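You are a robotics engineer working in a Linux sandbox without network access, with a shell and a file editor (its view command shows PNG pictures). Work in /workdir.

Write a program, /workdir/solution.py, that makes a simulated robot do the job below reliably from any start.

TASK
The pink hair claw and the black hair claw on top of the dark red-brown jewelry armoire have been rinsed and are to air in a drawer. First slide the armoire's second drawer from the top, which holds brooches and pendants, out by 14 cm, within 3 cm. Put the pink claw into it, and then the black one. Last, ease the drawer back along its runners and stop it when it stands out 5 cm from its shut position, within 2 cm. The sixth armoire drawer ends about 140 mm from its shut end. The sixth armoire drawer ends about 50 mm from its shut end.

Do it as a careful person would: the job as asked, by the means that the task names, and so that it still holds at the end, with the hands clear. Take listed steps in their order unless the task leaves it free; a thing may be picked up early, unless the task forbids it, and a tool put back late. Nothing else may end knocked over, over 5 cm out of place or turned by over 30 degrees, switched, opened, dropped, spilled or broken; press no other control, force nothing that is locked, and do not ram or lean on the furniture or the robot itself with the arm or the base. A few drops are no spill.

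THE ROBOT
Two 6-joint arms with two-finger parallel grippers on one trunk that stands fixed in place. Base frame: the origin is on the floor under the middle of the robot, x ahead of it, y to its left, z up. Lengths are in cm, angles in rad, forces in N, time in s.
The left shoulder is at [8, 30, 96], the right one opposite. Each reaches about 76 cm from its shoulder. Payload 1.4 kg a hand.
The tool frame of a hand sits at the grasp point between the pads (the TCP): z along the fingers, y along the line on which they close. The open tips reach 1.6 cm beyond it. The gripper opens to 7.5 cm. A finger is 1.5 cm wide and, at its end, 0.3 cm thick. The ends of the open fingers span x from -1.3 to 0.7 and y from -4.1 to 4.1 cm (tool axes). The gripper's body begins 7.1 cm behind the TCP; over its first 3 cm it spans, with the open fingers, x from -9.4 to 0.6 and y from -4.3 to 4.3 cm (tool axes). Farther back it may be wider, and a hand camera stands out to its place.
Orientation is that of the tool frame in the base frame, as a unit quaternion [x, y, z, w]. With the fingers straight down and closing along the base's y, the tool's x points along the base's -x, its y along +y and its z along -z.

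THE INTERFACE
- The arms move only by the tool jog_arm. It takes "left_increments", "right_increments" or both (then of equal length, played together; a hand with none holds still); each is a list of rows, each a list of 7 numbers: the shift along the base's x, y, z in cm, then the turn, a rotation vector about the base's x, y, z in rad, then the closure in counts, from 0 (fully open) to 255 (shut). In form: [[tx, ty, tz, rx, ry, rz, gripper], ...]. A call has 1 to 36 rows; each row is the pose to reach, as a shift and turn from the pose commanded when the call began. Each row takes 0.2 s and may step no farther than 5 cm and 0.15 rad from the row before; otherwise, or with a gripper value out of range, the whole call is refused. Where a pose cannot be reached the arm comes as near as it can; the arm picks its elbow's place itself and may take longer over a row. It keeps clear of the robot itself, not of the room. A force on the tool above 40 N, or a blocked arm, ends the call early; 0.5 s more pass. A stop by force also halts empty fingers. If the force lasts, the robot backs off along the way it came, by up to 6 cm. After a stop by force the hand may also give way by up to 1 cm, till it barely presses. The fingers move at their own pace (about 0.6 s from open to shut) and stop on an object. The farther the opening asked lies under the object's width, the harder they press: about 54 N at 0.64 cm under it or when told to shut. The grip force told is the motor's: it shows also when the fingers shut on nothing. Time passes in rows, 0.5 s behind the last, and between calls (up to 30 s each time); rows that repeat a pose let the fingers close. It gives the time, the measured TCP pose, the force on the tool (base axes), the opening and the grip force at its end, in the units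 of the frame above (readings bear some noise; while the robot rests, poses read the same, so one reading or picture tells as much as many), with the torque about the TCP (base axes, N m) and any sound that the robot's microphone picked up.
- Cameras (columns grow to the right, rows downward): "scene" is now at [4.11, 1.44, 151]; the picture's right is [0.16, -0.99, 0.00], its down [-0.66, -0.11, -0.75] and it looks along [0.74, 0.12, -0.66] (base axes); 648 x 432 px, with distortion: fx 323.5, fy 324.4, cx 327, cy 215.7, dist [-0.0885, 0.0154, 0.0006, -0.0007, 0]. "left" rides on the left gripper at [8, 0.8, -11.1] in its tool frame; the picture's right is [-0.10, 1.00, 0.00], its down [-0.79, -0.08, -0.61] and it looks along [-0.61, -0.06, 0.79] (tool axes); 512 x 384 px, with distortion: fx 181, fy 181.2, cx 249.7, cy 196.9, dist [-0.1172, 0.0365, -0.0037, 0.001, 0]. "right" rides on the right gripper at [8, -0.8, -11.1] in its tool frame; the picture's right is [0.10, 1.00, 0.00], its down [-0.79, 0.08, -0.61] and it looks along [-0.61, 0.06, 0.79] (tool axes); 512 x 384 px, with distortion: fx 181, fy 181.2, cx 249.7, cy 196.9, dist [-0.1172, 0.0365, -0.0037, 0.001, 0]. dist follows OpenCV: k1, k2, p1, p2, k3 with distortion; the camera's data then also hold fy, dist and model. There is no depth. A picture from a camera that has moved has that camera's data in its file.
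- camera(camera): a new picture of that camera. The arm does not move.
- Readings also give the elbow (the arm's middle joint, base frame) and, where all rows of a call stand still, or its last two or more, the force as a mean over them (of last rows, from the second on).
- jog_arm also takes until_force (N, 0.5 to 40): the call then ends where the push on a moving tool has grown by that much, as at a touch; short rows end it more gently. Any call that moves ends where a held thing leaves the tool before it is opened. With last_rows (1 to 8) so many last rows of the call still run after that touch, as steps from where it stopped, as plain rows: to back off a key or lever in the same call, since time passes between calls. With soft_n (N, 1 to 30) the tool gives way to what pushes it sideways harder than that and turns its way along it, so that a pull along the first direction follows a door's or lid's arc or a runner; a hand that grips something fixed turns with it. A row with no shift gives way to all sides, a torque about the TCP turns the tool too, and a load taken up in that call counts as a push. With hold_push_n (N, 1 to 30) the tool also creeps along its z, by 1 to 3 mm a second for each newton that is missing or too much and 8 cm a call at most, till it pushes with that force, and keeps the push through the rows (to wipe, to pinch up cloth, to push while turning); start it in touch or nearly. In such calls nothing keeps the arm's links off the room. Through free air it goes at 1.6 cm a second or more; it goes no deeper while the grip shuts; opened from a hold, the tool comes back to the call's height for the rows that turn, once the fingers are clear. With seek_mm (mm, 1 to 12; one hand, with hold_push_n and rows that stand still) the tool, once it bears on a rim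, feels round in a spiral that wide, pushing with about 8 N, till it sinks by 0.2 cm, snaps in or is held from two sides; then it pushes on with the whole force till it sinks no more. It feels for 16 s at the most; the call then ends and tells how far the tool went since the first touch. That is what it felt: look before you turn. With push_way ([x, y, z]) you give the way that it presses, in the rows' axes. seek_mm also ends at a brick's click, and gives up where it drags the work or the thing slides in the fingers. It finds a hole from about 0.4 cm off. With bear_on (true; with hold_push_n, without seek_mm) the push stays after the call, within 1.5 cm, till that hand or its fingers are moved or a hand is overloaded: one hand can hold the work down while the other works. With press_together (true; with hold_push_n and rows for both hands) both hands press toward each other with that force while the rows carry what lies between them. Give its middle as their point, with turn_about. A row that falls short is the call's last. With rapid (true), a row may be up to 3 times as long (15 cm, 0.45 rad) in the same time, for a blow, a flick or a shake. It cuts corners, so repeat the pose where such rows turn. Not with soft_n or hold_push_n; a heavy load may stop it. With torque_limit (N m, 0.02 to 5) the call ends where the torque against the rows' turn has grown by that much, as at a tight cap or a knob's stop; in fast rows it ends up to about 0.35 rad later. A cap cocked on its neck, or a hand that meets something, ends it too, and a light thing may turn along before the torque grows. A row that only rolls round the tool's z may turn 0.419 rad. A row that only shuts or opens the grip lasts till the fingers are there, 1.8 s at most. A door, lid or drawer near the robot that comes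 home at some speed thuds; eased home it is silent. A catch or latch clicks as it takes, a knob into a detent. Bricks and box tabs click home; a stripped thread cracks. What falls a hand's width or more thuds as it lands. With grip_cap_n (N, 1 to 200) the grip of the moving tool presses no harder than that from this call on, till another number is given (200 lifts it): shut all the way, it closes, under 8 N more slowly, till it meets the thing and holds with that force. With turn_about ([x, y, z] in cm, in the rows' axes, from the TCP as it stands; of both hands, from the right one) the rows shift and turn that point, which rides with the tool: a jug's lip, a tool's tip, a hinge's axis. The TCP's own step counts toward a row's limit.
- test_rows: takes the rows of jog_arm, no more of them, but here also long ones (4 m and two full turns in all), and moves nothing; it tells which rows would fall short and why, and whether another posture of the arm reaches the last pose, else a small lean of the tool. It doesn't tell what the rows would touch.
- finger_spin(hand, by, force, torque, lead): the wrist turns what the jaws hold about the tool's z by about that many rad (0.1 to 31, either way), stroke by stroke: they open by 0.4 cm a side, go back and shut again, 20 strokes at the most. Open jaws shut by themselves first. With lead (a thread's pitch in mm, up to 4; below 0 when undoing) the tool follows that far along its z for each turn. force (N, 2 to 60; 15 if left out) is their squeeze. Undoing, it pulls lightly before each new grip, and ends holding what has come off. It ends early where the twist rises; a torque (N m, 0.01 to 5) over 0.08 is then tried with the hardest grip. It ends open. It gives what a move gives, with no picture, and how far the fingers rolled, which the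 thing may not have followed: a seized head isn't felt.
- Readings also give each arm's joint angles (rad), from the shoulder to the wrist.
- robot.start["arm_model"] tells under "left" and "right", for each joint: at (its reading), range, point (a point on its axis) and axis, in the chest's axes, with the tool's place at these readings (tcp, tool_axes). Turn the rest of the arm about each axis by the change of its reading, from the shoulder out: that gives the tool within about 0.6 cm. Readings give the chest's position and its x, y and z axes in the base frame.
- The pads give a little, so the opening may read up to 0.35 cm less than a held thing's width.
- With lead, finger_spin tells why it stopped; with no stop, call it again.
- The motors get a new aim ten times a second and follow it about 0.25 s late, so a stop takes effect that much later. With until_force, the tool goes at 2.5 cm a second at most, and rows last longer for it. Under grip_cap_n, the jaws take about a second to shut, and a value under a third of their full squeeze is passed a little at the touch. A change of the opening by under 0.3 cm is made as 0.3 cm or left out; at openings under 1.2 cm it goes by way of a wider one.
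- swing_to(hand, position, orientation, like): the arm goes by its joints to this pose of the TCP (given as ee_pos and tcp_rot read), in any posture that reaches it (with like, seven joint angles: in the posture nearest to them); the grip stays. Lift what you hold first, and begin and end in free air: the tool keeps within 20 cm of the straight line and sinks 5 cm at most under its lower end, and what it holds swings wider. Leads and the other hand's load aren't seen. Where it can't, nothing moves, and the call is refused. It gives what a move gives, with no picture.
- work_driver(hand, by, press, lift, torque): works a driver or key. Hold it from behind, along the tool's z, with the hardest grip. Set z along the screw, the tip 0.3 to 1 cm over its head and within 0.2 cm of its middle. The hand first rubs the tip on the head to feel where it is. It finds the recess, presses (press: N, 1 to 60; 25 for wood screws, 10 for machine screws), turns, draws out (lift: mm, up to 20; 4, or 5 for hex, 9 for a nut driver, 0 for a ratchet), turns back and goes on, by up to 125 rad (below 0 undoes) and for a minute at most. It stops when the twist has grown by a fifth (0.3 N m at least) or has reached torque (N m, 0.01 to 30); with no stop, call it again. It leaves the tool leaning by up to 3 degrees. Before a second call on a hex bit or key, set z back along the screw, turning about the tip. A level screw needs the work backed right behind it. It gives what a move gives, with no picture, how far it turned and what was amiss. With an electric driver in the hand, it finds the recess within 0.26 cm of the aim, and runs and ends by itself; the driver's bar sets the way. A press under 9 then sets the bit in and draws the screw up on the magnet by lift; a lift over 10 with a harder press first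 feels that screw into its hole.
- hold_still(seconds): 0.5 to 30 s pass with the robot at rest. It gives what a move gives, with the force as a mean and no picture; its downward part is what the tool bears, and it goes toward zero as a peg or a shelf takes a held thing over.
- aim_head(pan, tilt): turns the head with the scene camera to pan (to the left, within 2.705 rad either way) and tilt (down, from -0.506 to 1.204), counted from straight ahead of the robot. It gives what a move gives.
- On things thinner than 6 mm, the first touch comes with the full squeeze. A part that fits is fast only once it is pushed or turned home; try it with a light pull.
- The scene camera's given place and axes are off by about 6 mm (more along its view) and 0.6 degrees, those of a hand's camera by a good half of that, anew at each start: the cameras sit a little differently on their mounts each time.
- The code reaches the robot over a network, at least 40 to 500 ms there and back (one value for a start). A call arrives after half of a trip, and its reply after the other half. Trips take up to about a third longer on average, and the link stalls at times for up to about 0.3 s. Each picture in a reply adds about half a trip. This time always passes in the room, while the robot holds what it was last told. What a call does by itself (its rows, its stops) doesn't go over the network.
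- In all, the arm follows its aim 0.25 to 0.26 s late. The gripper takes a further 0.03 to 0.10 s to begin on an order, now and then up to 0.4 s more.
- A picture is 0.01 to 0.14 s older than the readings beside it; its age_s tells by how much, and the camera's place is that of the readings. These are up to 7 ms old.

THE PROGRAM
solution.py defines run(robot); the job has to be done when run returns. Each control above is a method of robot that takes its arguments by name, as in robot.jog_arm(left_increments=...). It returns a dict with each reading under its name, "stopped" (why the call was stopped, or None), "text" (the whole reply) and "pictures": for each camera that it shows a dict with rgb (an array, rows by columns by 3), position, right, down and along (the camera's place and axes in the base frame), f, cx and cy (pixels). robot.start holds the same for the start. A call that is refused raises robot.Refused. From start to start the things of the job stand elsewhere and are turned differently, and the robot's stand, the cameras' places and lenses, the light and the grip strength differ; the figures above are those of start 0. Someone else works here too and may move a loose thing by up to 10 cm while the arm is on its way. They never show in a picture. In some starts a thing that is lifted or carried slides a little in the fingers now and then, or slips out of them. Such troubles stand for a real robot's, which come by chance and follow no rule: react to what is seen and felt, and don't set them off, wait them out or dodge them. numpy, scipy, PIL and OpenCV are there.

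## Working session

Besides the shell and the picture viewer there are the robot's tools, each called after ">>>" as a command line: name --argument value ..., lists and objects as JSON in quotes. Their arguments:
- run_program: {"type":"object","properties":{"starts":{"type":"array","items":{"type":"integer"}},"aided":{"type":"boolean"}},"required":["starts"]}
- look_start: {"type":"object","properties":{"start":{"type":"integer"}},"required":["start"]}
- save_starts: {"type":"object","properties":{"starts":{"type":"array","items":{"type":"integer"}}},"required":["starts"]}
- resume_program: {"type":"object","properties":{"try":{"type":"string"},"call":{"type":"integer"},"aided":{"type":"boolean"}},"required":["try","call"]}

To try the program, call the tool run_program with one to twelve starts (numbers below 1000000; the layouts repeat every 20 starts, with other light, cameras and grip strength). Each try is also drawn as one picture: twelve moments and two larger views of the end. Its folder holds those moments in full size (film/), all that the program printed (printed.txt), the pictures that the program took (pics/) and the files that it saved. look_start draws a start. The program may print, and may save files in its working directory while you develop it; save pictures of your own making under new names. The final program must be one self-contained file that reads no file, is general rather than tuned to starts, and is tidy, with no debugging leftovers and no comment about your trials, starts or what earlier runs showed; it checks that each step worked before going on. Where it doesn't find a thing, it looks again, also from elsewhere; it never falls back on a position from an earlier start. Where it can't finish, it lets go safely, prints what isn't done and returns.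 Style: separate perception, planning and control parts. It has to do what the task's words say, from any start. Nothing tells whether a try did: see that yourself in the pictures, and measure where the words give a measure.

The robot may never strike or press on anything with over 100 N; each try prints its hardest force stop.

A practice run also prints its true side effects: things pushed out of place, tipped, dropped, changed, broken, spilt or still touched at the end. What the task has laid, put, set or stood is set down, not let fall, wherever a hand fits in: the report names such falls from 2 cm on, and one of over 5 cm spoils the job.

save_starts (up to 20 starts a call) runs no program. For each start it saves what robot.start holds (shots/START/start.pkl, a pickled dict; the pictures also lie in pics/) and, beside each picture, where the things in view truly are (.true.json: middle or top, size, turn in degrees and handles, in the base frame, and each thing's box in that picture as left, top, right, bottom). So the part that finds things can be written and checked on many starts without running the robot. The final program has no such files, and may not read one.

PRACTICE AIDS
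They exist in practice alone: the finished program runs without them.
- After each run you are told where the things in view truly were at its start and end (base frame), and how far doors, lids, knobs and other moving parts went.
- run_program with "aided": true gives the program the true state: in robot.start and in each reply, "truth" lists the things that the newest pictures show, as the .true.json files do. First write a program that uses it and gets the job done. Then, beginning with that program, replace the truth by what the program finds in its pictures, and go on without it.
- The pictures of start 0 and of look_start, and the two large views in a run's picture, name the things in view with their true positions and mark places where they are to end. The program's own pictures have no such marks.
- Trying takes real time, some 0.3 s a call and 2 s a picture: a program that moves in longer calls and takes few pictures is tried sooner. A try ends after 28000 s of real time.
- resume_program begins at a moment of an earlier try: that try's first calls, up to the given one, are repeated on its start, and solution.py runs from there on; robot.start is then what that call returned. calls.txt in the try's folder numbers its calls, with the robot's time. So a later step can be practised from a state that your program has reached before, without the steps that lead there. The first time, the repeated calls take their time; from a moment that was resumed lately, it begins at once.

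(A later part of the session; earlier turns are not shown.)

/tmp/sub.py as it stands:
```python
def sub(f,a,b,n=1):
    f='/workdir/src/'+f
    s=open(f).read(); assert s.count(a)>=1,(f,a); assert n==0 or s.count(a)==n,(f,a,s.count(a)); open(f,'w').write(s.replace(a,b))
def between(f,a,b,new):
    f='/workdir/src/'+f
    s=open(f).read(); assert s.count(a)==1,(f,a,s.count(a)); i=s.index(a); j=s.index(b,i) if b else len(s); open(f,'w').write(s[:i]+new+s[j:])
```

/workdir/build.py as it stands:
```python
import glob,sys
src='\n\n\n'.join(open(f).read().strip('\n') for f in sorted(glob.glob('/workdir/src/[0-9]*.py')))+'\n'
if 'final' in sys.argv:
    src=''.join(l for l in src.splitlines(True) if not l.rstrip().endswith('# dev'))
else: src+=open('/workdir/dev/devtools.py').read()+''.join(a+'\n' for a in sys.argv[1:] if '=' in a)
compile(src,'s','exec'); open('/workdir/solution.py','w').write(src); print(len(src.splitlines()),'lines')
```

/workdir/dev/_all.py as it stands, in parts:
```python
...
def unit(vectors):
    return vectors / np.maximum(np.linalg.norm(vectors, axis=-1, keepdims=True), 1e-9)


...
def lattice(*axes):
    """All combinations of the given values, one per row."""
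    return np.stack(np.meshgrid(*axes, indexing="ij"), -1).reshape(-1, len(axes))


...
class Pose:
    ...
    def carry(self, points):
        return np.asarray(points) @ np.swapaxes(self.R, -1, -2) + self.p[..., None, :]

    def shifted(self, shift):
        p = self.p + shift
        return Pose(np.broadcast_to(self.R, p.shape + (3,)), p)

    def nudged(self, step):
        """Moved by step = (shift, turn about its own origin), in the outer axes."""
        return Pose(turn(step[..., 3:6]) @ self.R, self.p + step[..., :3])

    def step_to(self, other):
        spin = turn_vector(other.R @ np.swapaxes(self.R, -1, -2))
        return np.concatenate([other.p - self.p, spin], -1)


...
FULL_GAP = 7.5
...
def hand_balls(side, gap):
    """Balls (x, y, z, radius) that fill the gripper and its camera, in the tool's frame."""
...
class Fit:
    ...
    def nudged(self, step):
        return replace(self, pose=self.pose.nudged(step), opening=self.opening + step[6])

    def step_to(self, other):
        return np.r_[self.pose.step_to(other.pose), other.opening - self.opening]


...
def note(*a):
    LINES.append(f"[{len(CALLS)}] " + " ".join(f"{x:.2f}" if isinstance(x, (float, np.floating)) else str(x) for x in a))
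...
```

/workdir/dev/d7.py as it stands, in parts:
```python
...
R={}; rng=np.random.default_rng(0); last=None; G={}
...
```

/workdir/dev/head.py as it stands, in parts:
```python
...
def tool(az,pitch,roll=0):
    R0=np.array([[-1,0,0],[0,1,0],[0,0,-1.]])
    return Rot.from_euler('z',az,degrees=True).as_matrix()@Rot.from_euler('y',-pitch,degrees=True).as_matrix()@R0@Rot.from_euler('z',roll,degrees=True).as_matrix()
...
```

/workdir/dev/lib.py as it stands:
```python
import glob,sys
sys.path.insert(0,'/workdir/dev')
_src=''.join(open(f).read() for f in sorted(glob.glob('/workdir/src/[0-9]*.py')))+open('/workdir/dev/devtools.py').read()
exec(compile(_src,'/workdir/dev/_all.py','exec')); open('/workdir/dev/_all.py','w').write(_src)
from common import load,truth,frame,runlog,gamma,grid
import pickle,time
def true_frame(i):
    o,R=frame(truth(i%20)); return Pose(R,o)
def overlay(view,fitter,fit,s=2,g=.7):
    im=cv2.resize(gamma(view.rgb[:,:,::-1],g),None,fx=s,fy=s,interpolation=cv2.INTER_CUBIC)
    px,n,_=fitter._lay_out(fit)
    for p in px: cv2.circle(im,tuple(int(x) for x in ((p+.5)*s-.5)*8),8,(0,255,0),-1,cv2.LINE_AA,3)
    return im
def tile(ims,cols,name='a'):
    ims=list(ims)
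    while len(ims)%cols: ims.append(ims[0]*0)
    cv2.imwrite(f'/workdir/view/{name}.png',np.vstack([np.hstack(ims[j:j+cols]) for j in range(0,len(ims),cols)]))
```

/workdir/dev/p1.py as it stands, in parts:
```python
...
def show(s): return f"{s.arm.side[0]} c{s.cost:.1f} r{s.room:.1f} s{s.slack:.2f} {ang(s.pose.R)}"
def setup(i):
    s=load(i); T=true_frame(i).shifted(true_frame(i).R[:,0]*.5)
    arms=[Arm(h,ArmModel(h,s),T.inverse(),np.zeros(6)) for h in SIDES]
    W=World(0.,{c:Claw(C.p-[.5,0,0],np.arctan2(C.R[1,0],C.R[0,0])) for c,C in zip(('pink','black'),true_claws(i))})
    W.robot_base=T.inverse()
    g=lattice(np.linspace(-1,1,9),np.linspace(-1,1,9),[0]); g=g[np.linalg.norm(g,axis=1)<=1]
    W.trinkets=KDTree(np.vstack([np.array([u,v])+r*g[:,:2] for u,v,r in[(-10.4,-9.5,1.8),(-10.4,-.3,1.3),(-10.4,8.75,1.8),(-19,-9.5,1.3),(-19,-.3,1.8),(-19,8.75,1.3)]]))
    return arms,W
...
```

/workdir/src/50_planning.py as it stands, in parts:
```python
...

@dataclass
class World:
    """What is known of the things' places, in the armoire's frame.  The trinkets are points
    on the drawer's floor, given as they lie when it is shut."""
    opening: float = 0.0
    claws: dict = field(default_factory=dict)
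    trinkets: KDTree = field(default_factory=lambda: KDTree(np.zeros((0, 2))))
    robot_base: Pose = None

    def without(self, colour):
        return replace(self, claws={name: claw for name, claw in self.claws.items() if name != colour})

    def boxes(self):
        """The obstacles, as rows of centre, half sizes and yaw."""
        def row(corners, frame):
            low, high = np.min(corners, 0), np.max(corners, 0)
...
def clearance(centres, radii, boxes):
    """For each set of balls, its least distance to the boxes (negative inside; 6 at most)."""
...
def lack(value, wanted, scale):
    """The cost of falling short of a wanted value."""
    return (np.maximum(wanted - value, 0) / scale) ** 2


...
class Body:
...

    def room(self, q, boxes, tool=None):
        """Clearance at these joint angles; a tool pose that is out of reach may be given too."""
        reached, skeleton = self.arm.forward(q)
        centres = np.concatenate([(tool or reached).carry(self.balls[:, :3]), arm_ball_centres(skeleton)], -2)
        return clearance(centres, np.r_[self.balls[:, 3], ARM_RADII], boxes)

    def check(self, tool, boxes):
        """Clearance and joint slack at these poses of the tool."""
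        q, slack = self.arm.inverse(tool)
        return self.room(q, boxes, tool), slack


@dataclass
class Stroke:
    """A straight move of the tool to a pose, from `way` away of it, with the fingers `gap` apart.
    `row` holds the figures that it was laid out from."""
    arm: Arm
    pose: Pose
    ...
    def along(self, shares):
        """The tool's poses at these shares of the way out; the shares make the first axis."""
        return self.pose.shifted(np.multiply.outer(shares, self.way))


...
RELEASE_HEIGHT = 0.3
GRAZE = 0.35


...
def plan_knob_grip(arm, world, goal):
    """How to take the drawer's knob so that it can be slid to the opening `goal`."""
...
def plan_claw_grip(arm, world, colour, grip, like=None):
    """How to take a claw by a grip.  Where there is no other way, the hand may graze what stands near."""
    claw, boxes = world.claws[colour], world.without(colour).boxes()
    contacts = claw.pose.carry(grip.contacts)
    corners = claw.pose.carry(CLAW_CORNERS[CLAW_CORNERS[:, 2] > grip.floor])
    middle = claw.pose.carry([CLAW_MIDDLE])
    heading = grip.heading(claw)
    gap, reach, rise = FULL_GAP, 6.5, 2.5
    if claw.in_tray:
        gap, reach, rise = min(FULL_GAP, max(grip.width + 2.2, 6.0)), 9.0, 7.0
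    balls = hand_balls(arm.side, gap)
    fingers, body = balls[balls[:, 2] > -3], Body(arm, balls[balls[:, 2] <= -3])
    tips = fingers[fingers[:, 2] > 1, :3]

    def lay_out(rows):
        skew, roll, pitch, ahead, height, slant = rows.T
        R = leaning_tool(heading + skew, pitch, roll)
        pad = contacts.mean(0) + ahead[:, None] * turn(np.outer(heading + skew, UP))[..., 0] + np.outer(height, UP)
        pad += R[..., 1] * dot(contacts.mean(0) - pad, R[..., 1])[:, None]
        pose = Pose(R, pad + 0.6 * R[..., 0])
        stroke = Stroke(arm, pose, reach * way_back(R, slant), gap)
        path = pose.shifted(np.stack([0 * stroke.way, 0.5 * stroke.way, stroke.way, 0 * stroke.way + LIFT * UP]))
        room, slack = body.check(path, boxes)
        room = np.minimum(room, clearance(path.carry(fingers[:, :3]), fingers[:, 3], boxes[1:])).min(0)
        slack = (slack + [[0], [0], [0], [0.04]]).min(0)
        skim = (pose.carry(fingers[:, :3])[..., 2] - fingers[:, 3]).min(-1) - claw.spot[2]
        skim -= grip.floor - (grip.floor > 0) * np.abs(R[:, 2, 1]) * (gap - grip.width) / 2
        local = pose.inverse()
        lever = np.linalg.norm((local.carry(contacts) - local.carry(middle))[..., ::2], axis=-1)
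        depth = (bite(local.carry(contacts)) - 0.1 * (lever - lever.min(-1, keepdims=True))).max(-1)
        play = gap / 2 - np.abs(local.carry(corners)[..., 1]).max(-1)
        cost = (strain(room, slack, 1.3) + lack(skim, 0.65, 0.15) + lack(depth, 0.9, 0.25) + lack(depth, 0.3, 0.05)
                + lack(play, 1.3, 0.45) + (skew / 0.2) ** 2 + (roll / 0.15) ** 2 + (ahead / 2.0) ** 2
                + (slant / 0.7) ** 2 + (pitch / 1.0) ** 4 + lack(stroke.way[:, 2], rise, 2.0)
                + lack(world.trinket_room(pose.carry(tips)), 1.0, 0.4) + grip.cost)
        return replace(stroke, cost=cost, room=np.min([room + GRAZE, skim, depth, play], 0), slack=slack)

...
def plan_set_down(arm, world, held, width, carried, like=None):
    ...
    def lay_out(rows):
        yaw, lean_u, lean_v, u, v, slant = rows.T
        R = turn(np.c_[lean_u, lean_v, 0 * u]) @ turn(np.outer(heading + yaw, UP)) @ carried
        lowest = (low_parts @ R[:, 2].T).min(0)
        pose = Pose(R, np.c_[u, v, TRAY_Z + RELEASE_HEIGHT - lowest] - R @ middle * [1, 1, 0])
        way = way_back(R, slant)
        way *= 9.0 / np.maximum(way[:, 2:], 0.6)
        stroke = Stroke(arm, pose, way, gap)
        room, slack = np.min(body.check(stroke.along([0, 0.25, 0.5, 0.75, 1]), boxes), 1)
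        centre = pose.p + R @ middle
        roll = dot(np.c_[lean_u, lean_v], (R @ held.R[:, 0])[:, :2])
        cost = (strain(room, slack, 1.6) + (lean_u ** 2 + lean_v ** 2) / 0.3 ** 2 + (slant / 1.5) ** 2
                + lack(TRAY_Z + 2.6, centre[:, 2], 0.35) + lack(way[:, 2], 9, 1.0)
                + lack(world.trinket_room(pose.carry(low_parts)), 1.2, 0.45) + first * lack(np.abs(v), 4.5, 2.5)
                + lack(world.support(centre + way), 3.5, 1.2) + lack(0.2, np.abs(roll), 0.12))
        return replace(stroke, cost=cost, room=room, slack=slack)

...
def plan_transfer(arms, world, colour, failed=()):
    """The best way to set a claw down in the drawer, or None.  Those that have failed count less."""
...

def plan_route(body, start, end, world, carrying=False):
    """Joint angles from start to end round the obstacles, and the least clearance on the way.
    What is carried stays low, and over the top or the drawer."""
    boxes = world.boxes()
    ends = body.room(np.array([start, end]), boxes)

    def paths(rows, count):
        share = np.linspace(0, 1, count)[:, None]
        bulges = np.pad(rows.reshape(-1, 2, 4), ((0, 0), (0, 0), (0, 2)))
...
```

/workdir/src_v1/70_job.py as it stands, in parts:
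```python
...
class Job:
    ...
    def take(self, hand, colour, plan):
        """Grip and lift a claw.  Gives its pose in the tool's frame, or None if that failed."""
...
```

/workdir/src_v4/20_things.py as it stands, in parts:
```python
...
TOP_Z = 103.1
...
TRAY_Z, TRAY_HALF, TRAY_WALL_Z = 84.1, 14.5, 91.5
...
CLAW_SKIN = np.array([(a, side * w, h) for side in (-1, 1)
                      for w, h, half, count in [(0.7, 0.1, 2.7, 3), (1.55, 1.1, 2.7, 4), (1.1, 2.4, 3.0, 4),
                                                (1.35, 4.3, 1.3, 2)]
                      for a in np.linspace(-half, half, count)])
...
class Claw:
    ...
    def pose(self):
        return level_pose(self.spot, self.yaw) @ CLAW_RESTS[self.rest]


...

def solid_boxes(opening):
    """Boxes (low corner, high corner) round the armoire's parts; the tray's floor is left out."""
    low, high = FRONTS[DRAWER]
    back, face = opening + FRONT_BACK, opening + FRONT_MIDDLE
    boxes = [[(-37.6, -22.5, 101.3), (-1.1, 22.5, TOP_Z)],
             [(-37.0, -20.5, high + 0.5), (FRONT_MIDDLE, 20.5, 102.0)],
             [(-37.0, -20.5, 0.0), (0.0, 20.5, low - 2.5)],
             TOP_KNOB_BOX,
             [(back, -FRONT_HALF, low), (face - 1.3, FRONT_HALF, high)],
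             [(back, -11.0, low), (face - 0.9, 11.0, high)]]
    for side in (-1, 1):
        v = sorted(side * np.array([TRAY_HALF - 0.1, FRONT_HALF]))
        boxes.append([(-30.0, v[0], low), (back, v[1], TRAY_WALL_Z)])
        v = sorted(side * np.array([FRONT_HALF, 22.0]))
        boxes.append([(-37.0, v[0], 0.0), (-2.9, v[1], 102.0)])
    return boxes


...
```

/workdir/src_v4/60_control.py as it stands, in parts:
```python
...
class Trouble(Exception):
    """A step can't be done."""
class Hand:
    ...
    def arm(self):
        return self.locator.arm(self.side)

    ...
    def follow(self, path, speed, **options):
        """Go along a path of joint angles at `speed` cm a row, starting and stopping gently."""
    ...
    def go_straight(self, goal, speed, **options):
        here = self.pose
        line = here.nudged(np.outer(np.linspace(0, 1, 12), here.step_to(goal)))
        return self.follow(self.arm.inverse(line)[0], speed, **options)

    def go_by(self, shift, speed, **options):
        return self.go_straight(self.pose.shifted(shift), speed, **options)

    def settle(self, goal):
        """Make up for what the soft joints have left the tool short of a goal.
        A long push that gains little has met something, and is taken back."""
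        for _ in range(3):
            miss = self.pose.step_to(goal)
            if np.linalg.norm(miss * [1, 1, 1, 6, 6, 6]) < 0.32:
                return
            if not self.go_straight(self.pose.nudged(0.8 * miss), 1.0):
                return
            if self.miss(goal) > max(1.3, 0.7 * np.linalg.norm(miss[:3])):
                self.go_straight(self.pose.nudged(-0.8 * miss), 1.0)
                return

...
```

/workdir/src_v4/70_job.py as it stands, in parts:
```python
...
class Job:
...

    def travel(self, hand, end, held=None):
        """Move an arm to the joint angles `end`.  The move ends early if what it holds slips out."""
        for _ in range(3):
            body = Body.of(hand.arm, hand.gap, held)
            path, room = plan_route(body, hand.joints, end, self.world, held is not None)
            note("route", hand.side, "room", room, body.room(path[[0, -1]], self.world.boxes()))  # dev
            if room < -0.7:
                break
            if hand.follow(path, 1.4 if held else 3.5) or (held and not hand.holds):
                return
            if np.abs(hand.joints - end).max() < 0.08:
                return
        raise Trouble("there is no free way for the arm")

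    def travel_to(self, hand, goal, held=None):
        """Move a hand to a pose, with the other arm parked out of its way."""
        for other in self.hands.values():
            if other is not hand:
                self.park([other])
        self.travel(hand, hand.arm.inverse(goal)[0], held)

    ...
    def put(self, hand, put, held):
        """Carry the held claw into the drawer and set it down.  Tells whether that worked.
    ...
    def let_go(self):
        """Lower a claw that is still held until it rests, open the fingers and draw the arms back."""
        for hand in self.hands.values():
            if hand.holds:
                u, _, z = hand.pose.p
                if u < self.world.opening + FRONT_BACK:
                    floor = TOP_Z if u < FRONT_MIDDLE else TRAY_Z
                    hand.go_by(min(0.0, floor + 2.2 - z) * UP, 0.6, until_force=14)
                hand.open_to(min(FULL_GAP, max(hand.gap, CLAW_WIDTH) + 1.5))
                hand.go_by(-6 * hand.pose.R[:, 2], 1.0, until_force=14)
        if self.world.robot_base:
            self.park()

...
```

```bash
cd /workdir/dev; export OMP_NUM_THREADS=1 OPENBLAS_NUM_THREADS=1; python3 - <<'E'
from sub import *
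sub('20_things.py','''def solid_boxes(opening):
    """Boxes (low corner, high corner) round the armoire's parts; the tray's floor is left out."""
''','''TOP_BOX, FLOOR_BOX = 0, 1


def solid_boxes(opening):
    """Boxes (low corner, high corner) round the armoire's parts; the top and the tray's floor come first."""
''')
sub('20_things.py','''    boxes = [[(-37.6, -22.5, 101.3), (-1.1, 22.5, TOP_Z)],
''','''    boxes = [[(-37.6, -22.5, 101.3), (-1.1, 22.5, TOP_Z)],
             [(-30.0, -TRAY_HALF, low), (back, TRAY_HALF, TRAY_Z)],
''')
between('50_planning.py','''@dataclass
class Body:''','''    def room(self, q''','''@dataclass
class Body:
    """An arm with its gripper at one opening, and with what it holds, as balls.
    `fore` marks the balls of the fingers' ends and of the load."""
    arm: Arm
    balls: np.ndarray
    fore: np.ndarray

    @staticmethod
    def of(arm, gap, held=None):
        hand = hand_balls(arm.side, gap)
        load = np.c_[held.carry(CLAW_SKIN), np.zeros(len(CLAW_SKIN))] if held else np.zeros((0, 4))
        return Body(arm, np.vstack([hand, load]), np.r_[hand[:, 2] > -3, np.ones(len(load), bool)])

''')
sub('50_planning.py','''        return self.room(q, boxes, tool), slack
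''','''        return self.room(q, boxes, tool), slack

    def check_at(self, surface, tool, boxes):
        """The same for work at the box `surface`, which only the fore balls may come close to."""
        fore = self.balls[self.fore]
        room, slack = replace(self, balls=self.balls[~self.fore]).check(tool, boxes)
        return np.minimum(room, clearance(tool.carry(fore[:, :3]), fore[:, 3], np.delete(boxes, surface, 0))), slack
''')
sub('50_planning.py','''    gap, reach, rise = FULL_GAP, 6.5, 2.5
    if claw.in_tray:
        gap, reach, rise = min(FULL_GAP, max(grip.width + 2.2, 6.0)), 9.0, 7.0
    balls = hand_balls(arm.side, gap)
    fingers, body = balls[balls[:, 2] > -3], Body(arm, balls[balls[:, 2] <= -3])
''','''    surface, gap, reach, rise = TOP_BOX, FULL_GAP, 6.5, 2.5
    if claw.in_tray:
        surface, gap, reach, rise = FLOOR_BOX, min(FULL_GAP, max(grip.width + 2.2, 6.0)), 9.0, 7.0
    body = Body.of(arm, gap)
    fingers = body.balls[body.fore]
''')
sub('50_planning.py','''        room, slack = body.check(path, boxes)
        room = np.minimum(room, clearance(path.carry(fingers[:, :3]), fingers[:, 3], boxes[1:])).min(0)
        slack = (slack + [[0], [0], [0], [0.04]]).min(0)
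''','''        room, slack = body.check_at(surface, path, boxes)
        room, slack = room.min(0), (slack + [[0], [0], [0], [0.04]]).min(0)
''')
sub('50_planning.py','''np.min(body.check(stroke.along([0, 0.25, 0.5, 0.75, 1]), boxes), 1)''','''np.min(body.check_at(FLOOR_BOX, stroke.along([0, 0.25, 0.5, 0.75, 1]), boxes), 1)''')
sub('50_planning.py','''def plan_route(body''','''def plan_escape(body, tool, world):
    """A short shift, level or rising, that takes the tool farthest from what is near it."""
    shifts = 5 * unit(lattice((-1, 0, 1), (-1, 0, 1), (2, 0)))
    room, slack = body.check(tool.shifted(np.multiply.outer((0.25, 0.5, 1), shifts)), world.boxes())
    return shifts[(room - lack(slack, 0.03, 0.02)).sum(0).argmax()]


def plan_route(body''')
between('70_job.py','''    def travel(self''','''    def travel_to''','''    def travel(self, hand, end, held=None):
        """Move an arm to the joint angles `end`.  The move ends early if what it holds slips out."""
        for _ in range(4):
            body = Body.of(hand.arm, hand.gap, held)
            path, room = plan_route(body, hand.joints, end, self.world, held is not None)
            note("route", hand.side, "room", room, body.room(path[[0, -1]], self.world.boxes()))  # dev
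            if room > -0.7:
                if hand.follow(path, 1.4 if held else 3.5) or (held and not hand.holds):
                    return
                if np.abs(hand.joints - end).max() < 0.08:
                    return
            elif body.room(hand.joints, self.world.boxes()) < 2:
                self.back_off(hand, held)
        raise Trouble("there is no free way for the arm")

    def back_off(self, hand, held=None):
        hand.go_by(plan_escape(Body.of(hand.arm, hand.gap, held), hand.pose, self.world), 1.0, until_force=20)

''')
sub('70_job.py','''                hand.go_by(-6 * hand.pose.R[:, 2], 1.0, until_force=14)
''','''                self.back_off(hand)
''')
sub('60_control.py','''        A long push that gains little has met something, and is taken back."""''','''        A long push that gains little has met something; then all strain is taken off the arm."""''')
sub('60_control.py','''self.go_straight(self.pose.nudged(-0.8 * miss), 1.0)''','''self.go_straight(self.pose.nudged(-0.8 * miss - self.pose.step_to(goal)), 1.0)''')
E
cd ..; python3 build.py; cd dev; cat > esc.py <<'E'
from p1 import *
for i in (9,2,7,12):
    arms,W=setup(i); W.opening=15.4
    k=min((plan_knob_grip(arm,W,5) for arm in arms),key=lambda p:p.cost)
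    print(i,'knob',show(k),plan_escape(Body.of(k.arm,4.6),k.pose,W).round(1))
    T=plan_transfer(arms,W,'pink'); W2=W.without('pink')
    print(' take',show(T.take),plan_escape(Body.of(T.take.arm,4.6),T.take.pose,W2).round(1))
    print(' put',show(T.put),T.put.pose.p.round(1),plan_escape(Body.of(T.put.arm,4.6),T.put.pose,W2).round(1))
E
python3 esc.py; (python3 p3.py "range(0,10)" > /tmp/a.txt &  python3 p3.py "range(10,20)" > /tmp/b.txt; wait); cat /tmp/a.txt /tmp/b.txt
```

```text
1841 lines
9 knob l c0.5 r1.2 s0.27 p81 az-180 y1 [5. 0. 0.]
 take r c21.2 r0.4 s0.03 p84 az-169 y-4 [2.2 0.  4.5]
 put r c7.3 r1.1 s0.84 p57 az-103 y-11 [ 2.8  6.  87.8] [2.2 0.  4.5]
2 knob l c0.7 r1.2 s0.22 p81 az175 y-27 [5. 0. 0.]
 take l c5.1 r0.6 s0.11 p77 az-125 y0 [2.2 0.  4.5]
 put l c7.4 r1.2 s0.71 p46 az174 y-4 [ 3.  -6.6 87.5] [2.2 0.  4.5]
7 knob l c2.5 r1.2 s0.43 p52 az-176 y5 [2.2 0.  4.5]
 take l c2.1 r0.6 s0.12 p46 az170 y0 [2.2 0.  4.5]
 put l c1.4 r1.3 s0.97 p41 az164 y-13 [ 3.5 -5.3 86.9] [2.2 0.  4.5]
12 knob l c0.6 r1.2 s0.27 p79 az-180 y1 [ 3.5 -3.5  0. ]
 take r c1.7 r0.7 s0.12 p39 az-125 y-0 [2.2 0.  4.5]
 put r c4.2 r0.9 s0.56 p46 az-173 y16 [ 2.7 -4.7 87.2] [2.2 0.  4.5]
0 W l c2.5 r0.6 s0.12 p54 az177 y-0 / c2.0 r1.3 11s | L r c2.0 r0.7 s0.12 p48 az-115 y0 / c5.3 r1.1 10s |
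1 L l c3.4 r0.7 s0.12 p67 az175 y0 / c8.3 r0.4 4s | L l c4.4 r0.7 s0.11 p73 az180 y-0 / c10.9 r0.4 7s |
2 W l c5.1 r0.6 s0.11 p77 az-125 y0 / c7.4 r1.2 7s | W r c3.3 r0.6 s0.11 p49 az-74 y0 / c3.5 r1.1 11s |
3 W r c10.1 r0.5 s0.05 p52 az-116 y-1 / c1.3 r1.3 7s | L r c1.9 r0.7 s0.12 p46 az-116 y-0 / c4.2 r0.8 4s |
4 wW r c22.1 r0.5 s0.07 p61 az-134 y-10 / c0.4 r1.5 4s | L r c2.0 r0.7 s0.12 p47 az-168 y-0 / c3.5 r1.0 4s |
5 L r c6.2 r0.6 s0.08 p53 az-112 y-7 / c1.5 r1.2 6s | L r c1.9 r0.7 s0.21 p45 az176 y0 / c3.7 r0.9 4s |
6 L r c4.6 r0.6 s0.10 p51 az-119 y-2 / c2.0 r1.2 4s | W r c1.5 r0.6 s0.12 p33 az-117 y0 / c4.6 r1.0 5s |
7 W l c2.1 r0.6 s0.12 p46 az170 y0 / c1.4 r1.3 4s | W r c2.8 r0.6 s0.12 p58 az-148 y-0 / c4.9 r1.3 10s |
8 W r c3.5 r0.6 s0.12 p66 az-168 y-0 / c4.4 r1.2 8s | W r c1.2 r0.6 s0.12 p26 az-127 y-0 / c4.7 r1.4 4s |
9 W r c21.2 r0.4 s0.03 p84 az-169 y-4 / c7.3 r1.1 2s | L r c2.1 r0.7 s0.12 p51 az-133 y0 / c4.2 r0.9 3s |
10 W l c1.9 r0.6 s0.12 p41 az-180 y-0 / c1.2 r1.2 4s | W l c2.4 r0.6 s0.12 p52 az159 y-0 / c4.9 r1.3 8s |
11 W r c2.2 r0.6 s0.12 p48 az-134 y-0 / c2.3 r1.2 7s | W r c1.5 r0.6 s0.12 p32 az-99 y-0 / c5.3 r1.2 13s |
12 L r c1.7 r0.7 s0.12 p39 az-125 y-0 / c4.2 r0.9 5s | W r c2.4 r0.6 s0.12 p52 az-142 y-0 / c2.6 r1.1 6s |
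13 L r c1.6 r0.7 s0.13 p28 az-150 y0 / c4.7 r1.0 7s | W r c2.2 r0.6 s0.11 p49 az-110 y-0 / c5.5 r1.0 7s |
14 W r c3.9 r0.6 s0.11 p71 az-149 y-0 / c6.2 r1.4 6s | L r c4.9 r0.6 s0.10 p51 az-159 y5 / c2.3 r1.0 6s |
15 W r c2.8 r0.6 s0.12 p58 az-177 y0 / c4.2 r1.0 4s | W r c2.2 r0.6 s0.12 p48 az-143 y0 / c5.5 r1.1 3s |
16 W l c2.3 r0.6 s0.12 p51 az156 y0 / c1.8 r1.2 4s | L l c1.9 r0.7 s0.15 p43 az145 y-0 / c3.9 r1.2 5s |
17 L r c4.2 r0.7 s0.11 p68 az-125 y0 / c8.1 r0.6 3s | L r c1.9 r0.7 s0.12 p45 az-159 y-0 / c5.1 r0.8 4s |
18 L l c1.9 r0.7 s0.12 p46 az-175 y0 / c3.1 r1.0 4s | W l c2.7 r0.6 s0.12 p58 az179 y0 / c2.5 r1.2 4s |
19 L l c2.2 r0.6 s0.12 p52 az175 y-0 / c3.3 r1.0 8s | W l c3.5 r0.6 s0.12 p67 az-165 y0 / c4.4 r1.2 11s |
```

```bash
cd /workdir/dev; python3 - <<'E'
from sub import *
sub('50_planning.py','''    """How to take a claw by a grip.  Where there is no other way, the hand may graze what stands near."""
''','''    """How to take a claw by a grip.  On the top, the hand may graze things if there is no other way."""
''')
sub('50_planning.py','''    surface, gap, reach, rise = TOP_BOX, FULL_GAP, 6.5, 2.5
    if claw.in_tray:
        surface, gap, reach, rise = FLOOR_BOX, min(FULL_GAP, max(grip.width + 2.2, 6.0)), 9.0, 7.0
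''','''    surface, gap, reach, rise, graze = TOP_BOX, FULL_GAP, 6.5, 2.5, 0.35
    if claw.in_tray:
        surface, gap, reach, rise, graze = FLOOR_BOX, min(FULL_GAP, max(grip.width + 2.2, 6.0)), 9.0, 7.0, 0.0
''')
sub('50_planning.py','room + GRAZE','room + graze')
sub('50_planning.py','GRAZE = 0.35\n','')
E
cd ..; python3 build.py; ls runs/023_start1200; grep -h "side effects" -r runs/*/*.txt | head
```

```text
1840 lines
calls.txt
film
film.png
log.pkl
notes.txt
pics
printed.txt
solution.py
```

>>> run_program --starts '[1609,1669,1681,1702,1714]' --aided true

```text
start 1609: the program ran to its end; ended at 259 s after 98 calls; force stops 0; side effects: none; picture: runs/027_start1609/film.png
truly, at the start (base frame, cm): sixth armoire drawer middle [67.2, -26.8, 86.4], slid to 0.0 (shut 0.0, open 20.0); hair claw middle [75.0, -17.2, 105.2], turned -31.0 degrees; hair claw middle [64.4, -20.8, 105.2], turned -84.0 degrees; scrunchie middle [52.4, 34.6, 73.6]; round hairbrush middle [65.7, 30.7, 79.2], turned -135.0 degrees; witch hazel bottle cap middle [65.6, 37.3, 82.2], turned -105.0 degrees; face wash tube middle [65.4, 23.3, 81.7], turned -105.0 degrees; witch hazel bottle middle [65.6, 37.3, 77.5], turned -105.0 degrees; shower caddy middle [70.2, 29.0, 80.7], turned -93.0 degrees; blue lotion bottle pump middle [75.0, 29.2, 86.8], slid to -0.0 (shut 0.0, open 1.2); green bubble bath bottle flip top middle [74.6, 21.8, 83.0], turned to -0.0 degrees (shut 0.0, open 150.0); micellar water bottle cap middle [75.6, 36.2, 83.6], turned -105.0 degrees; black hair claw jaw middle [62.7, -20.9, 104.4], turned to -0.0 degrees (shut 0.0, open 45.0); lotion bottle middle [75.0, 28.8, 78.3], turned -93.0 degrees; bubble bath bottle middle [74.6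, 21.8, 77.5], turned -93.0 degrees; top armoire drawer middle [68.0, -27.5, 93.9], slid to 0.0 (shut 0.0, open 20.0)
truly, at the end (base frame, cm): sixth armoire drawer middle [63.2, -23.4, 86.4], slid to 5.21 (shut 0.0, open 20.0); hair claw middle [59.2, -26.4, 86.6], turned 38.0 degrees; hair claw middle [66.1, -20.6, 86.2], turned -141.0 degrees; scrunchie middle [26.2, -70.4, 104.1]; scrunchie middle [19.6, -79.4, 103.6]
truly, parts that move: sixth armoire drawer slides from 0 (shut) to 200 (open) mm: 0 at the start, 0 to 154.2 on the way, 52.1 at the end; blue lotion bottle pump slides from 0 (shut) to 12 (open) mm: -0 at the start, -0 to -0 on the way, -0 at the end; green bubble bath bottle flip top turns from 0 (shut) to 150 (open) degrees: -0 at the start, -0 to -0 on the way, -0 at the end; black hair claw jaw turns from 0 (shut) to 45 (open) degrees: -0 at the start, -0 to -0 on the way, -0 at the end; top armoire drawer slides from 0 (shut) to 200 (open) mm: 0 at the start, 0 to 0 on the way, 0 at the end; fifth armoire drawer slides from 0 (shut) to 200 (open) mm: 0 at the start, 0 to 0 on the way, 0 at the end; fourth armoire drawer slides from 0 (shut) to 200 (open) mm: 0 at the start, 0 to 0 on the way, 0 at the end; armoire lid turns from 0 (shut) to 88 (open) degrees: -0 at the start, -0 to -0 on the way, -0 at the end
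calls 98 wall 502

start 1669: the program ran to its end; ended at 287 s after 105 calls; force stops 0; side effects: none; picture: runs/027_start1669/film.png
truly, at the start (base frame, cm): sixth armoire drawer middle [67.2, -26.8, 86.4], slid to 0.0 (shut 0.0, open 20.0); hair claw middle [75.0, -17.2, 105.2], turned -31.0 degrees; hair claw middle [64.4, -20.8, 105.2], turned -84.0 degrees; scrunchie middle [52.4, 34.6, 73.6]; round hairbrush middle [65.7, 30.7, 79.2], turned -135.0 degrees; witch hazel bottle cap middle [65.6, 37.3, 82.2], turned -105.0 degrees; face wash tube middle [65.4, 23.3, 81.7], turned -105.0 degrees; witch hazel bottle middle [65.6, 37.3, 77.5], turned -105.0 degrees; shower caddy middle [70.2, 29.0, 80.7], turned -93.0 degrees; blue lotion bottle pump middle [75.0, 29.2, 86.8], slid to -0.0 (shut 0.0, open 1.2); green bubble bath bottle flip top middle [74.6, 21.8, 83.0], turned to -0.0 degrees (shut 0.0, open 150.0); micellar water bottle cap middle [75.6, 36.2, 83.6], turned -105.0 degrees; black hair claw jaw middle [62.7, -20.9, 104.4], turned to -0.0 degrees (shut 0.0, open 45.0); lotion bottle middle [75.0, 28.8, 78.3], turned -93.0 degrees; bubble bath bottle middle [74.6, 21.8, 77.5], turned -93.0 degrees; top armoire drawer middle [68.0, -27.5, 93.9], slid to 0.0 (shut 0.0, open 20.0)
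truly, at the end (base frame, cm): sixth armoire drawer middle [63.1, -23.3, 86.4], slid to 5.38 (shut 0.0, open 20.0); hair claw middle [58.3, -26.0, 86.7], turned 54.0 degrees; hair claw middle [66.7, -20.9, 86.2], turned -140.0 degrees; scrunchie middle [26.2, -70.4, 104.1]; scrunchie middle [19.6, -79.4, 103.6]
truly, parts that move: sixth armoire drawer slides from 0 (shut) to 200 (open) mm: 0 at the start, 0 to 153.5 on the way, 53.8 at the end; blue lotion bottle pump slides from 0 (shut) to 12 (open) mm: -0 at the start, -0 to -0 on the way, -0 at the end; green bubble bath bottle flip top turns from 0 (shut) to 150 (open) degrees: -0 at the start, -0 to -0 on the way, -0 at the end; black hair claw jaw turns from 0 (shut) to 45 (open) degrees: -0 at the start, -0 to -0 on the way, -0 at the end; top armoire drawer slides from 0 (shut) to 200 (open) mm: 0 at the start, 0 to 0 on the way, 0 at the end; fifth armoire drawer slides from 0 (shut) to 200 (open) mm: 0 at the start, 0 to 0 on the way, 0 at the end; fourth armoire drawer slides from 0 (shut) to 200 (open) mm: 0 at the start, 0 to 0 on the way, 0 at the end; armoire lid turns from 0 (shut) to 88 (open) degrees: -0 at the start, -0 to -0 on the way, -0 at the end
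calls 105 wall 551

start 1681: the program ran to its end; ended at 279 s after 99 calls; force stops 0; side effects: none; picture: runs/027_start1681/film.png
truly, at the start (base frame, cm): sixth armoire drawer middle [76.4, 18.5, 86.4], slid to 0.0 (shut 0.0, open 20.0); hair claw middle [71.6, 21.4, 105.2], turned 89.0 degrees; hair claw middle [68.6, 5.7, 105.2], turned 94.0 degrees; face wash tube middle [39.8, 52.7, 81.7], turned -60.0 degrees; round hairbrush middle [34.8, 58.1, 79.2], turned -90.0 degrees; green bubble bath bottle flip top middle [47.3, 58.1, 83.0], turned to -0.0 degrees (shut 0.0, open 150.0); scrunchie middle [22.6, 51.5, 73.6]; bubble bath bottle middle [47.4, 58.2, 77.5], turned -48.0 degrees; shower caddy middle [39.1, 60.2, 80.7], turned -48.0 degrees; witch hazel bottle cap middle [30.0, 62.8, 82.2], turned -60.0 degrees; witch hazel bottle middle [30.0, 62.8, 77.5], turned -60.0 degrees; deodorant stick cap middle [74.2, -42.9, 82.1], turned -98.0 degrees; pink hair claw jaw middle [73.3, 21.4, 104.4], turned to -0.0 degrees (shut 0.0, open 45.0); hair roller middle [38.9, 43.7, 52.7], turned -90.0 degrees; top armoire drawer middle [77.5, 18.6, 93.9], slid to 0.0 (shut 0.0, open 20.0); deodorant stick middle [74.2, -42.9, 74.7], turned -98.0 degrees
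truly, at the end (base frame, cm): sixth armoire drawer middle [71.3, 18.2, 86.4], slid to 5.13 (shut 0.0, open 20.0); hair claw middle [69.0, 22.7, 86.2], turned 84.0 degrees; hair claw middle [70.7, 14.9, 86.2], turned 86.0 degrees; round hairbrush middle [34.8, 58.1, 79.2], turned -90.0 degrees; face wash tube middle [39.8, 52.7, 81.7], turned -60.0 degrees; witch hazel bottle cap middle [30.0, 62.8, 82.2], turned -60.0 degrees; scrunchie middle [22.6, 51.5, 73.6]
truly, parts that move: sixth armoire drawer slides from 0 (shut) to 200 (open) mm: 0 at the start, 0 to 153.9 on the way, 51.3 at the end; green bubble bath bottle flip top turns from 0 (shut) to 150 (open) degrees: -0 at the start, -0 to -0 on the way, -0 at the end; pink hair claw jaw turns from 0 (shut) to 45 (open) degrees: -0 at the start, -0 to -0 on the way, -0 at the end; top armoire drawer slides from 0 (shut) to 200 (open) mm: 0 at the start, 0 to 0 on the way, 0 at the end; fifth armoire drawer slides from 0 (shut) to 200 (open) mm: 0 at the start, 0 to 0 on the way, 0 at the end; black hair claw jaw turns from 0 (shut) to 45 (open) degrees: -0 at the start, -0 to -0 on the way, -0 at the end; fourth armoire drawer slides from 0 (shut) to 200 (open) mm: 0 at the start, 0 to 0 on the way, 0 at the end; armoire lid turns from 0 (shut) to 88 (open) degrees: -0 at the start, -0 to -0 on the way, -0 at the end
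calls 99 wall 537

start 1702: the program ran to its end; ended at 276 s after 92 calls; force stops 0; side effects: none; picture: runs/027_start1702/film.png
truly, at the start (base frame, cm): sixth armoire drawer middle [67.2, -5.6, 86.4], slid to 0.0 (shut 0.0, open 20.0); hair claw middle [71.1, 8.5, 105.2], turned -158.0 degrees; hair claw middle [54.8, -4.9, 105.2], turned -104.0 degrees; witch hazel bottle middle [41.0, -50.9, 76.2], turned -128.0 degrees; deodorant stick cap middle [22.1, -47.5, 82.1], turned -143.0 degrees; glass dish middle [31.6, -43.3, 68.7], turned -135.0 degrees; deodorant stick middle [22.1, -47.5, 74.7], turned -143.0 degrees; face wash tube middle [65.4, 44.5, 81.7], turned -105.0 degrees; conditioner bottle middle [36.8, -58.0, 76.4], turned -131.0 degrees; scrunchie middle [52.4, 55.8, 73.6]; black hair claw jaw middle [53.2, -4.5, 104.4], turned to -0.0 degrees (shut 0.0, open 45.0); armoire side door middle [60.2, -26.2, 62.3], turned to 0.0 degrees (shut 0.0, open 95.0); round hairbrush middle [65.7, 51.9, 79.2], turned -135.0 degrees; cologne bottle middle [68.2, -26.1, 110.0], turned -127.0 degrees; top armoire drawer middle [68.0, -6.3, 93.9], slid to 0.0 (shut 0.0, open 20.0); green bubble bath bottle flip top middle [74.6, 43.0, 83.0], turned to -0.0 degrees (shut 0.0, open 150.0)
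truly, at the end (base frame, cm): sixth armoire drawer middle [63.3, -2.2, 86.4], slid to 5.1 (shut 0.0, open 20.0); scrunchie middle [26.2, -49.2, 104.1]; scrunchie middle [19.6, -58.2, 103.6]; back scrubber middle [35.4, -61.5, 114.5], turned -125.0 degrees; toothpaste tube middle [29.7, -65.8, 110.2], turned -135.0 degrees; polish remover bottle cap middle [25.1, -70.4, 117.5], turned -135.0 degrees; woven basket middle [29.0, -69.3, 111.6], turned -135.0 degrees; polish remover bottle middle [25.1, -70.4, 110.5], turned -135.0 degrees; body mist bottle cap middle [31.3, -71.6, 117.1], turned -135.0 degrees; body mist bottle middle [31.3, -71.6, 109.8], turned -135.0 degrees; mousse can cap middle [20.5, -75.0, 118.0], turned -135.0 degrees; deodorant stick cap middle [22.1, -47.5, 82.1], turned -143.0 degrees; mousse can middle [20.5, -75.0, 110.8], turned -135.0 degrees; micellar water bottle middle [26.3, -76.5, 110.0], turned -135.0 degrees; body mist bottle cap middle [16.4, -52.9, 79.9], turned -135.0 degrees
truly, parts that move: sixth armoire drawer slides from 0 (shut) to 200 (open) mm: 0 at the start, 0 to 153.5 on the way, 51 at the end; black hair claw jaw turns from 0 (shut) to 45 (open) degrees: -0 at the start, -0 to -0 on the way, -0 at the end; armoire side door turns from 0 (shut) to 95 (open) degrees: 0 at the start, 0 to 0 on the way, 0 at the end; top armoire drawer slides from 0 (shut) to 200 (open) mm: 0 at the start, 0 to 0 on the way, 0 at the end; green bubble bath bottle flip top turns from 0 (shut) to 150 (open) degrees: -0 at the start, -0 to -0 on the way, -0 at the end; fifth armoire drawer slides from 0 (shut) to 200 (open) mm: 0 at the start, 0 to 0 on the way, 0 at the end; armoire lid turns from 0 (shut) to 88 (open) degrees: -0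 at the start, -0 to -0 on the way, -0 at the end; fourth armoire drawer slides from 0 (shut) to 200 (open) mm: 0 at the start, 0 to 0 on the way, 0 at the end
calls 92 wall 520

start 1714: the program ran to its end; ended at 256 s after 94 calls; force stops 0; side effects: none; picture: runs/027_start1714/film.png
truly, at the start (base frame, cm): sixth armoire drawer middle [60.1, -19.7, 86.4], slid to 0.0 (shut 0.0, open 20.0); hair claw middle [66.3, -5.4, 105.2], turned 167.0 degrees; hair claw middle [62.1, -21.0, 105.2], turned 58.0 degrees; scrunchie middle [45.4, 41.7, 73.6]; face wash tube middle [58.3, 30.3, 81.7], turned -105.0 degrees; round hairbrush middle [58.6, 37.7, 79.2], turned -135.0 degrees; shower caddy middle [63.1, 36.1, 80.7], turned -93.0 degrees; green bubble bath bottle flip top middle [67.5, 28.9, 83.0], turned to -0.0 degrees (shut 0.0, open 150.0); glass dish middle [24.5, -57.5, 68.7], turned -135.0 degrees; blue lotion bottle pump middle [67.9, 36.3, 86.8], slid to -0.0 (shut 0.0, open 1.2); bubble bath bottle middle [67.6, 28.8, 77.5], turned -93.0 degrees; lotion bottle middle [67.9, 35.8, 78.3], turned -93.0 degrees; deodorant stick middle [15.1, -61.6, 74.7], turned -143.0 degrees; micellar water bottle cap middle [68.5, 43.3, 83.6], turned -105.0 degrees; micellar water bottle middle [68.5, 43.3, 78.3], turned -105.0 degrees; armoire side door middle [53.1, -40.3, 62.3], turned to 0.0 degrees (shut 0.0, open 95.0)
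truly, at the end (base frame, cm): sixth armoire drawer middle [56.2, -16.3, 86.4], slid to 5.21 (shut 0.0, open 20.0); hair claw middle [60.0, -12.8, 86.2], turned 135.0 degrees; hair claw middle [52.3, -20.2, 86.2], turned 44.0 degrees; scrunchie middle [19.1, -63.3, 104.1]; cologne bottle cap middle [61.1, -40.3, 116.6], turned -127.0 degrees; back scrubber middle [28.3, -75.7, 114.5], turned -125.0 degrees; cologne bottle middle [61.1, -40.3, 110.0], turned -127.0 degrees; toothpaste tube middle [22.6, -79.9, 110.2], turned -135.0 degrees; deodorant stick cap middle [15.1, -61.6, 82.1], turned -143.0 degrees; hot line valve middle [64.0, -54.4, 126.4], turned to 90.0 degrees (shut 0.0, open 90.0); brooch middle [48.1, -21.2, 84.5], turned 91.0 degrees
truly, parts that move: sixth armoire drawer slides from 0 (shut) to 200 (open) mm: 0 at the start, 0 to 153.1 on the way, 52.1 at the end; green bubble bath bottle flip top turns from 0 (shut) to 150 (open) degrees: -0 at the start, -0 to -0 on the way, -0 at the end; blue lotion bottle pump slides from 0 (shut) to 12 (open) mm: -0 at the start, -0 to -0 on the way, -0 at the end; armoire side door turns from 0 (shut) to 95 (open) degrees: 0 at the start, 0 to 0 on the way, 0 at the end; top armoire drawer slides from 0 (shut) to 200 (open) mm: 0 at the start, 0 to 0 on the way, 0 at the end; fifth armoire drawer slides from 0 (shut) to 200 (open) mm: 0 at the start, 0 to 0 on the way, 0 at the end; armoire lid turns from 0 (shut) to 88 (open) degrees: -0 at the start, -0 to -0 on the way, -0 at the end; black hair claw jaw turns from 0 (shut) to 45 (open) degrees: -0 at the start, -0 to -0 on the way, -0 at the end
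calls 94 wall 463
```

```bash
cd /workdir/dev; export OMP_NUM_THREADS=1 OPENBLAS_NUM_THREADS=1; python3 sum.py 027; cd ..; rm -rf src_v4; cp -r src src_v4; python3 build.py final; python3 dev/lint.py; awk 'length>120' solution.py; grep -n -E "note\(|keep\(|trace\(|inject|Recorder|truth|open\(|# dev|traceback" solution.py
```

```text
027_start1609 knobs 2 takes 2 touch 2 refused 0 reach 0 44:grip3.2 52:rel z87.7>86.6 68:grip6.0 79:rel z86.9>86.2
027_start1669 knobs 2 takes 3 touch 4 refused 0 reach 0 53:grip3.2 61:rel z87.8>86.7 78:grip6.0 86:rel z87.2>86.2 34:MOVED[-9. -3.]
027_start1681 knobs 2 takes 2 touch 0 refused 0 reach 0 37:grip6.0 45:rel z87.5>86.2 66:grip5.9 79:rel z87.7>86.2
027_start1702 knobs 2 takes 2 touch 3 refused 0 reach 0 37:grip3.1 47:rel z87.9>86.6 65:grip6.0 73:rel z87.3>86.2
027_start1714 knobs 2 takes 2 touch 3 refused 0 reach 0 36:grip3.2 44:rel z87.4>86.2 63:grip6.3 74:rel z87.2>86.2
1761 lines
once: ['__getitem__', '__matmul__']
undefined set()
blank4 [] trailing 0
```

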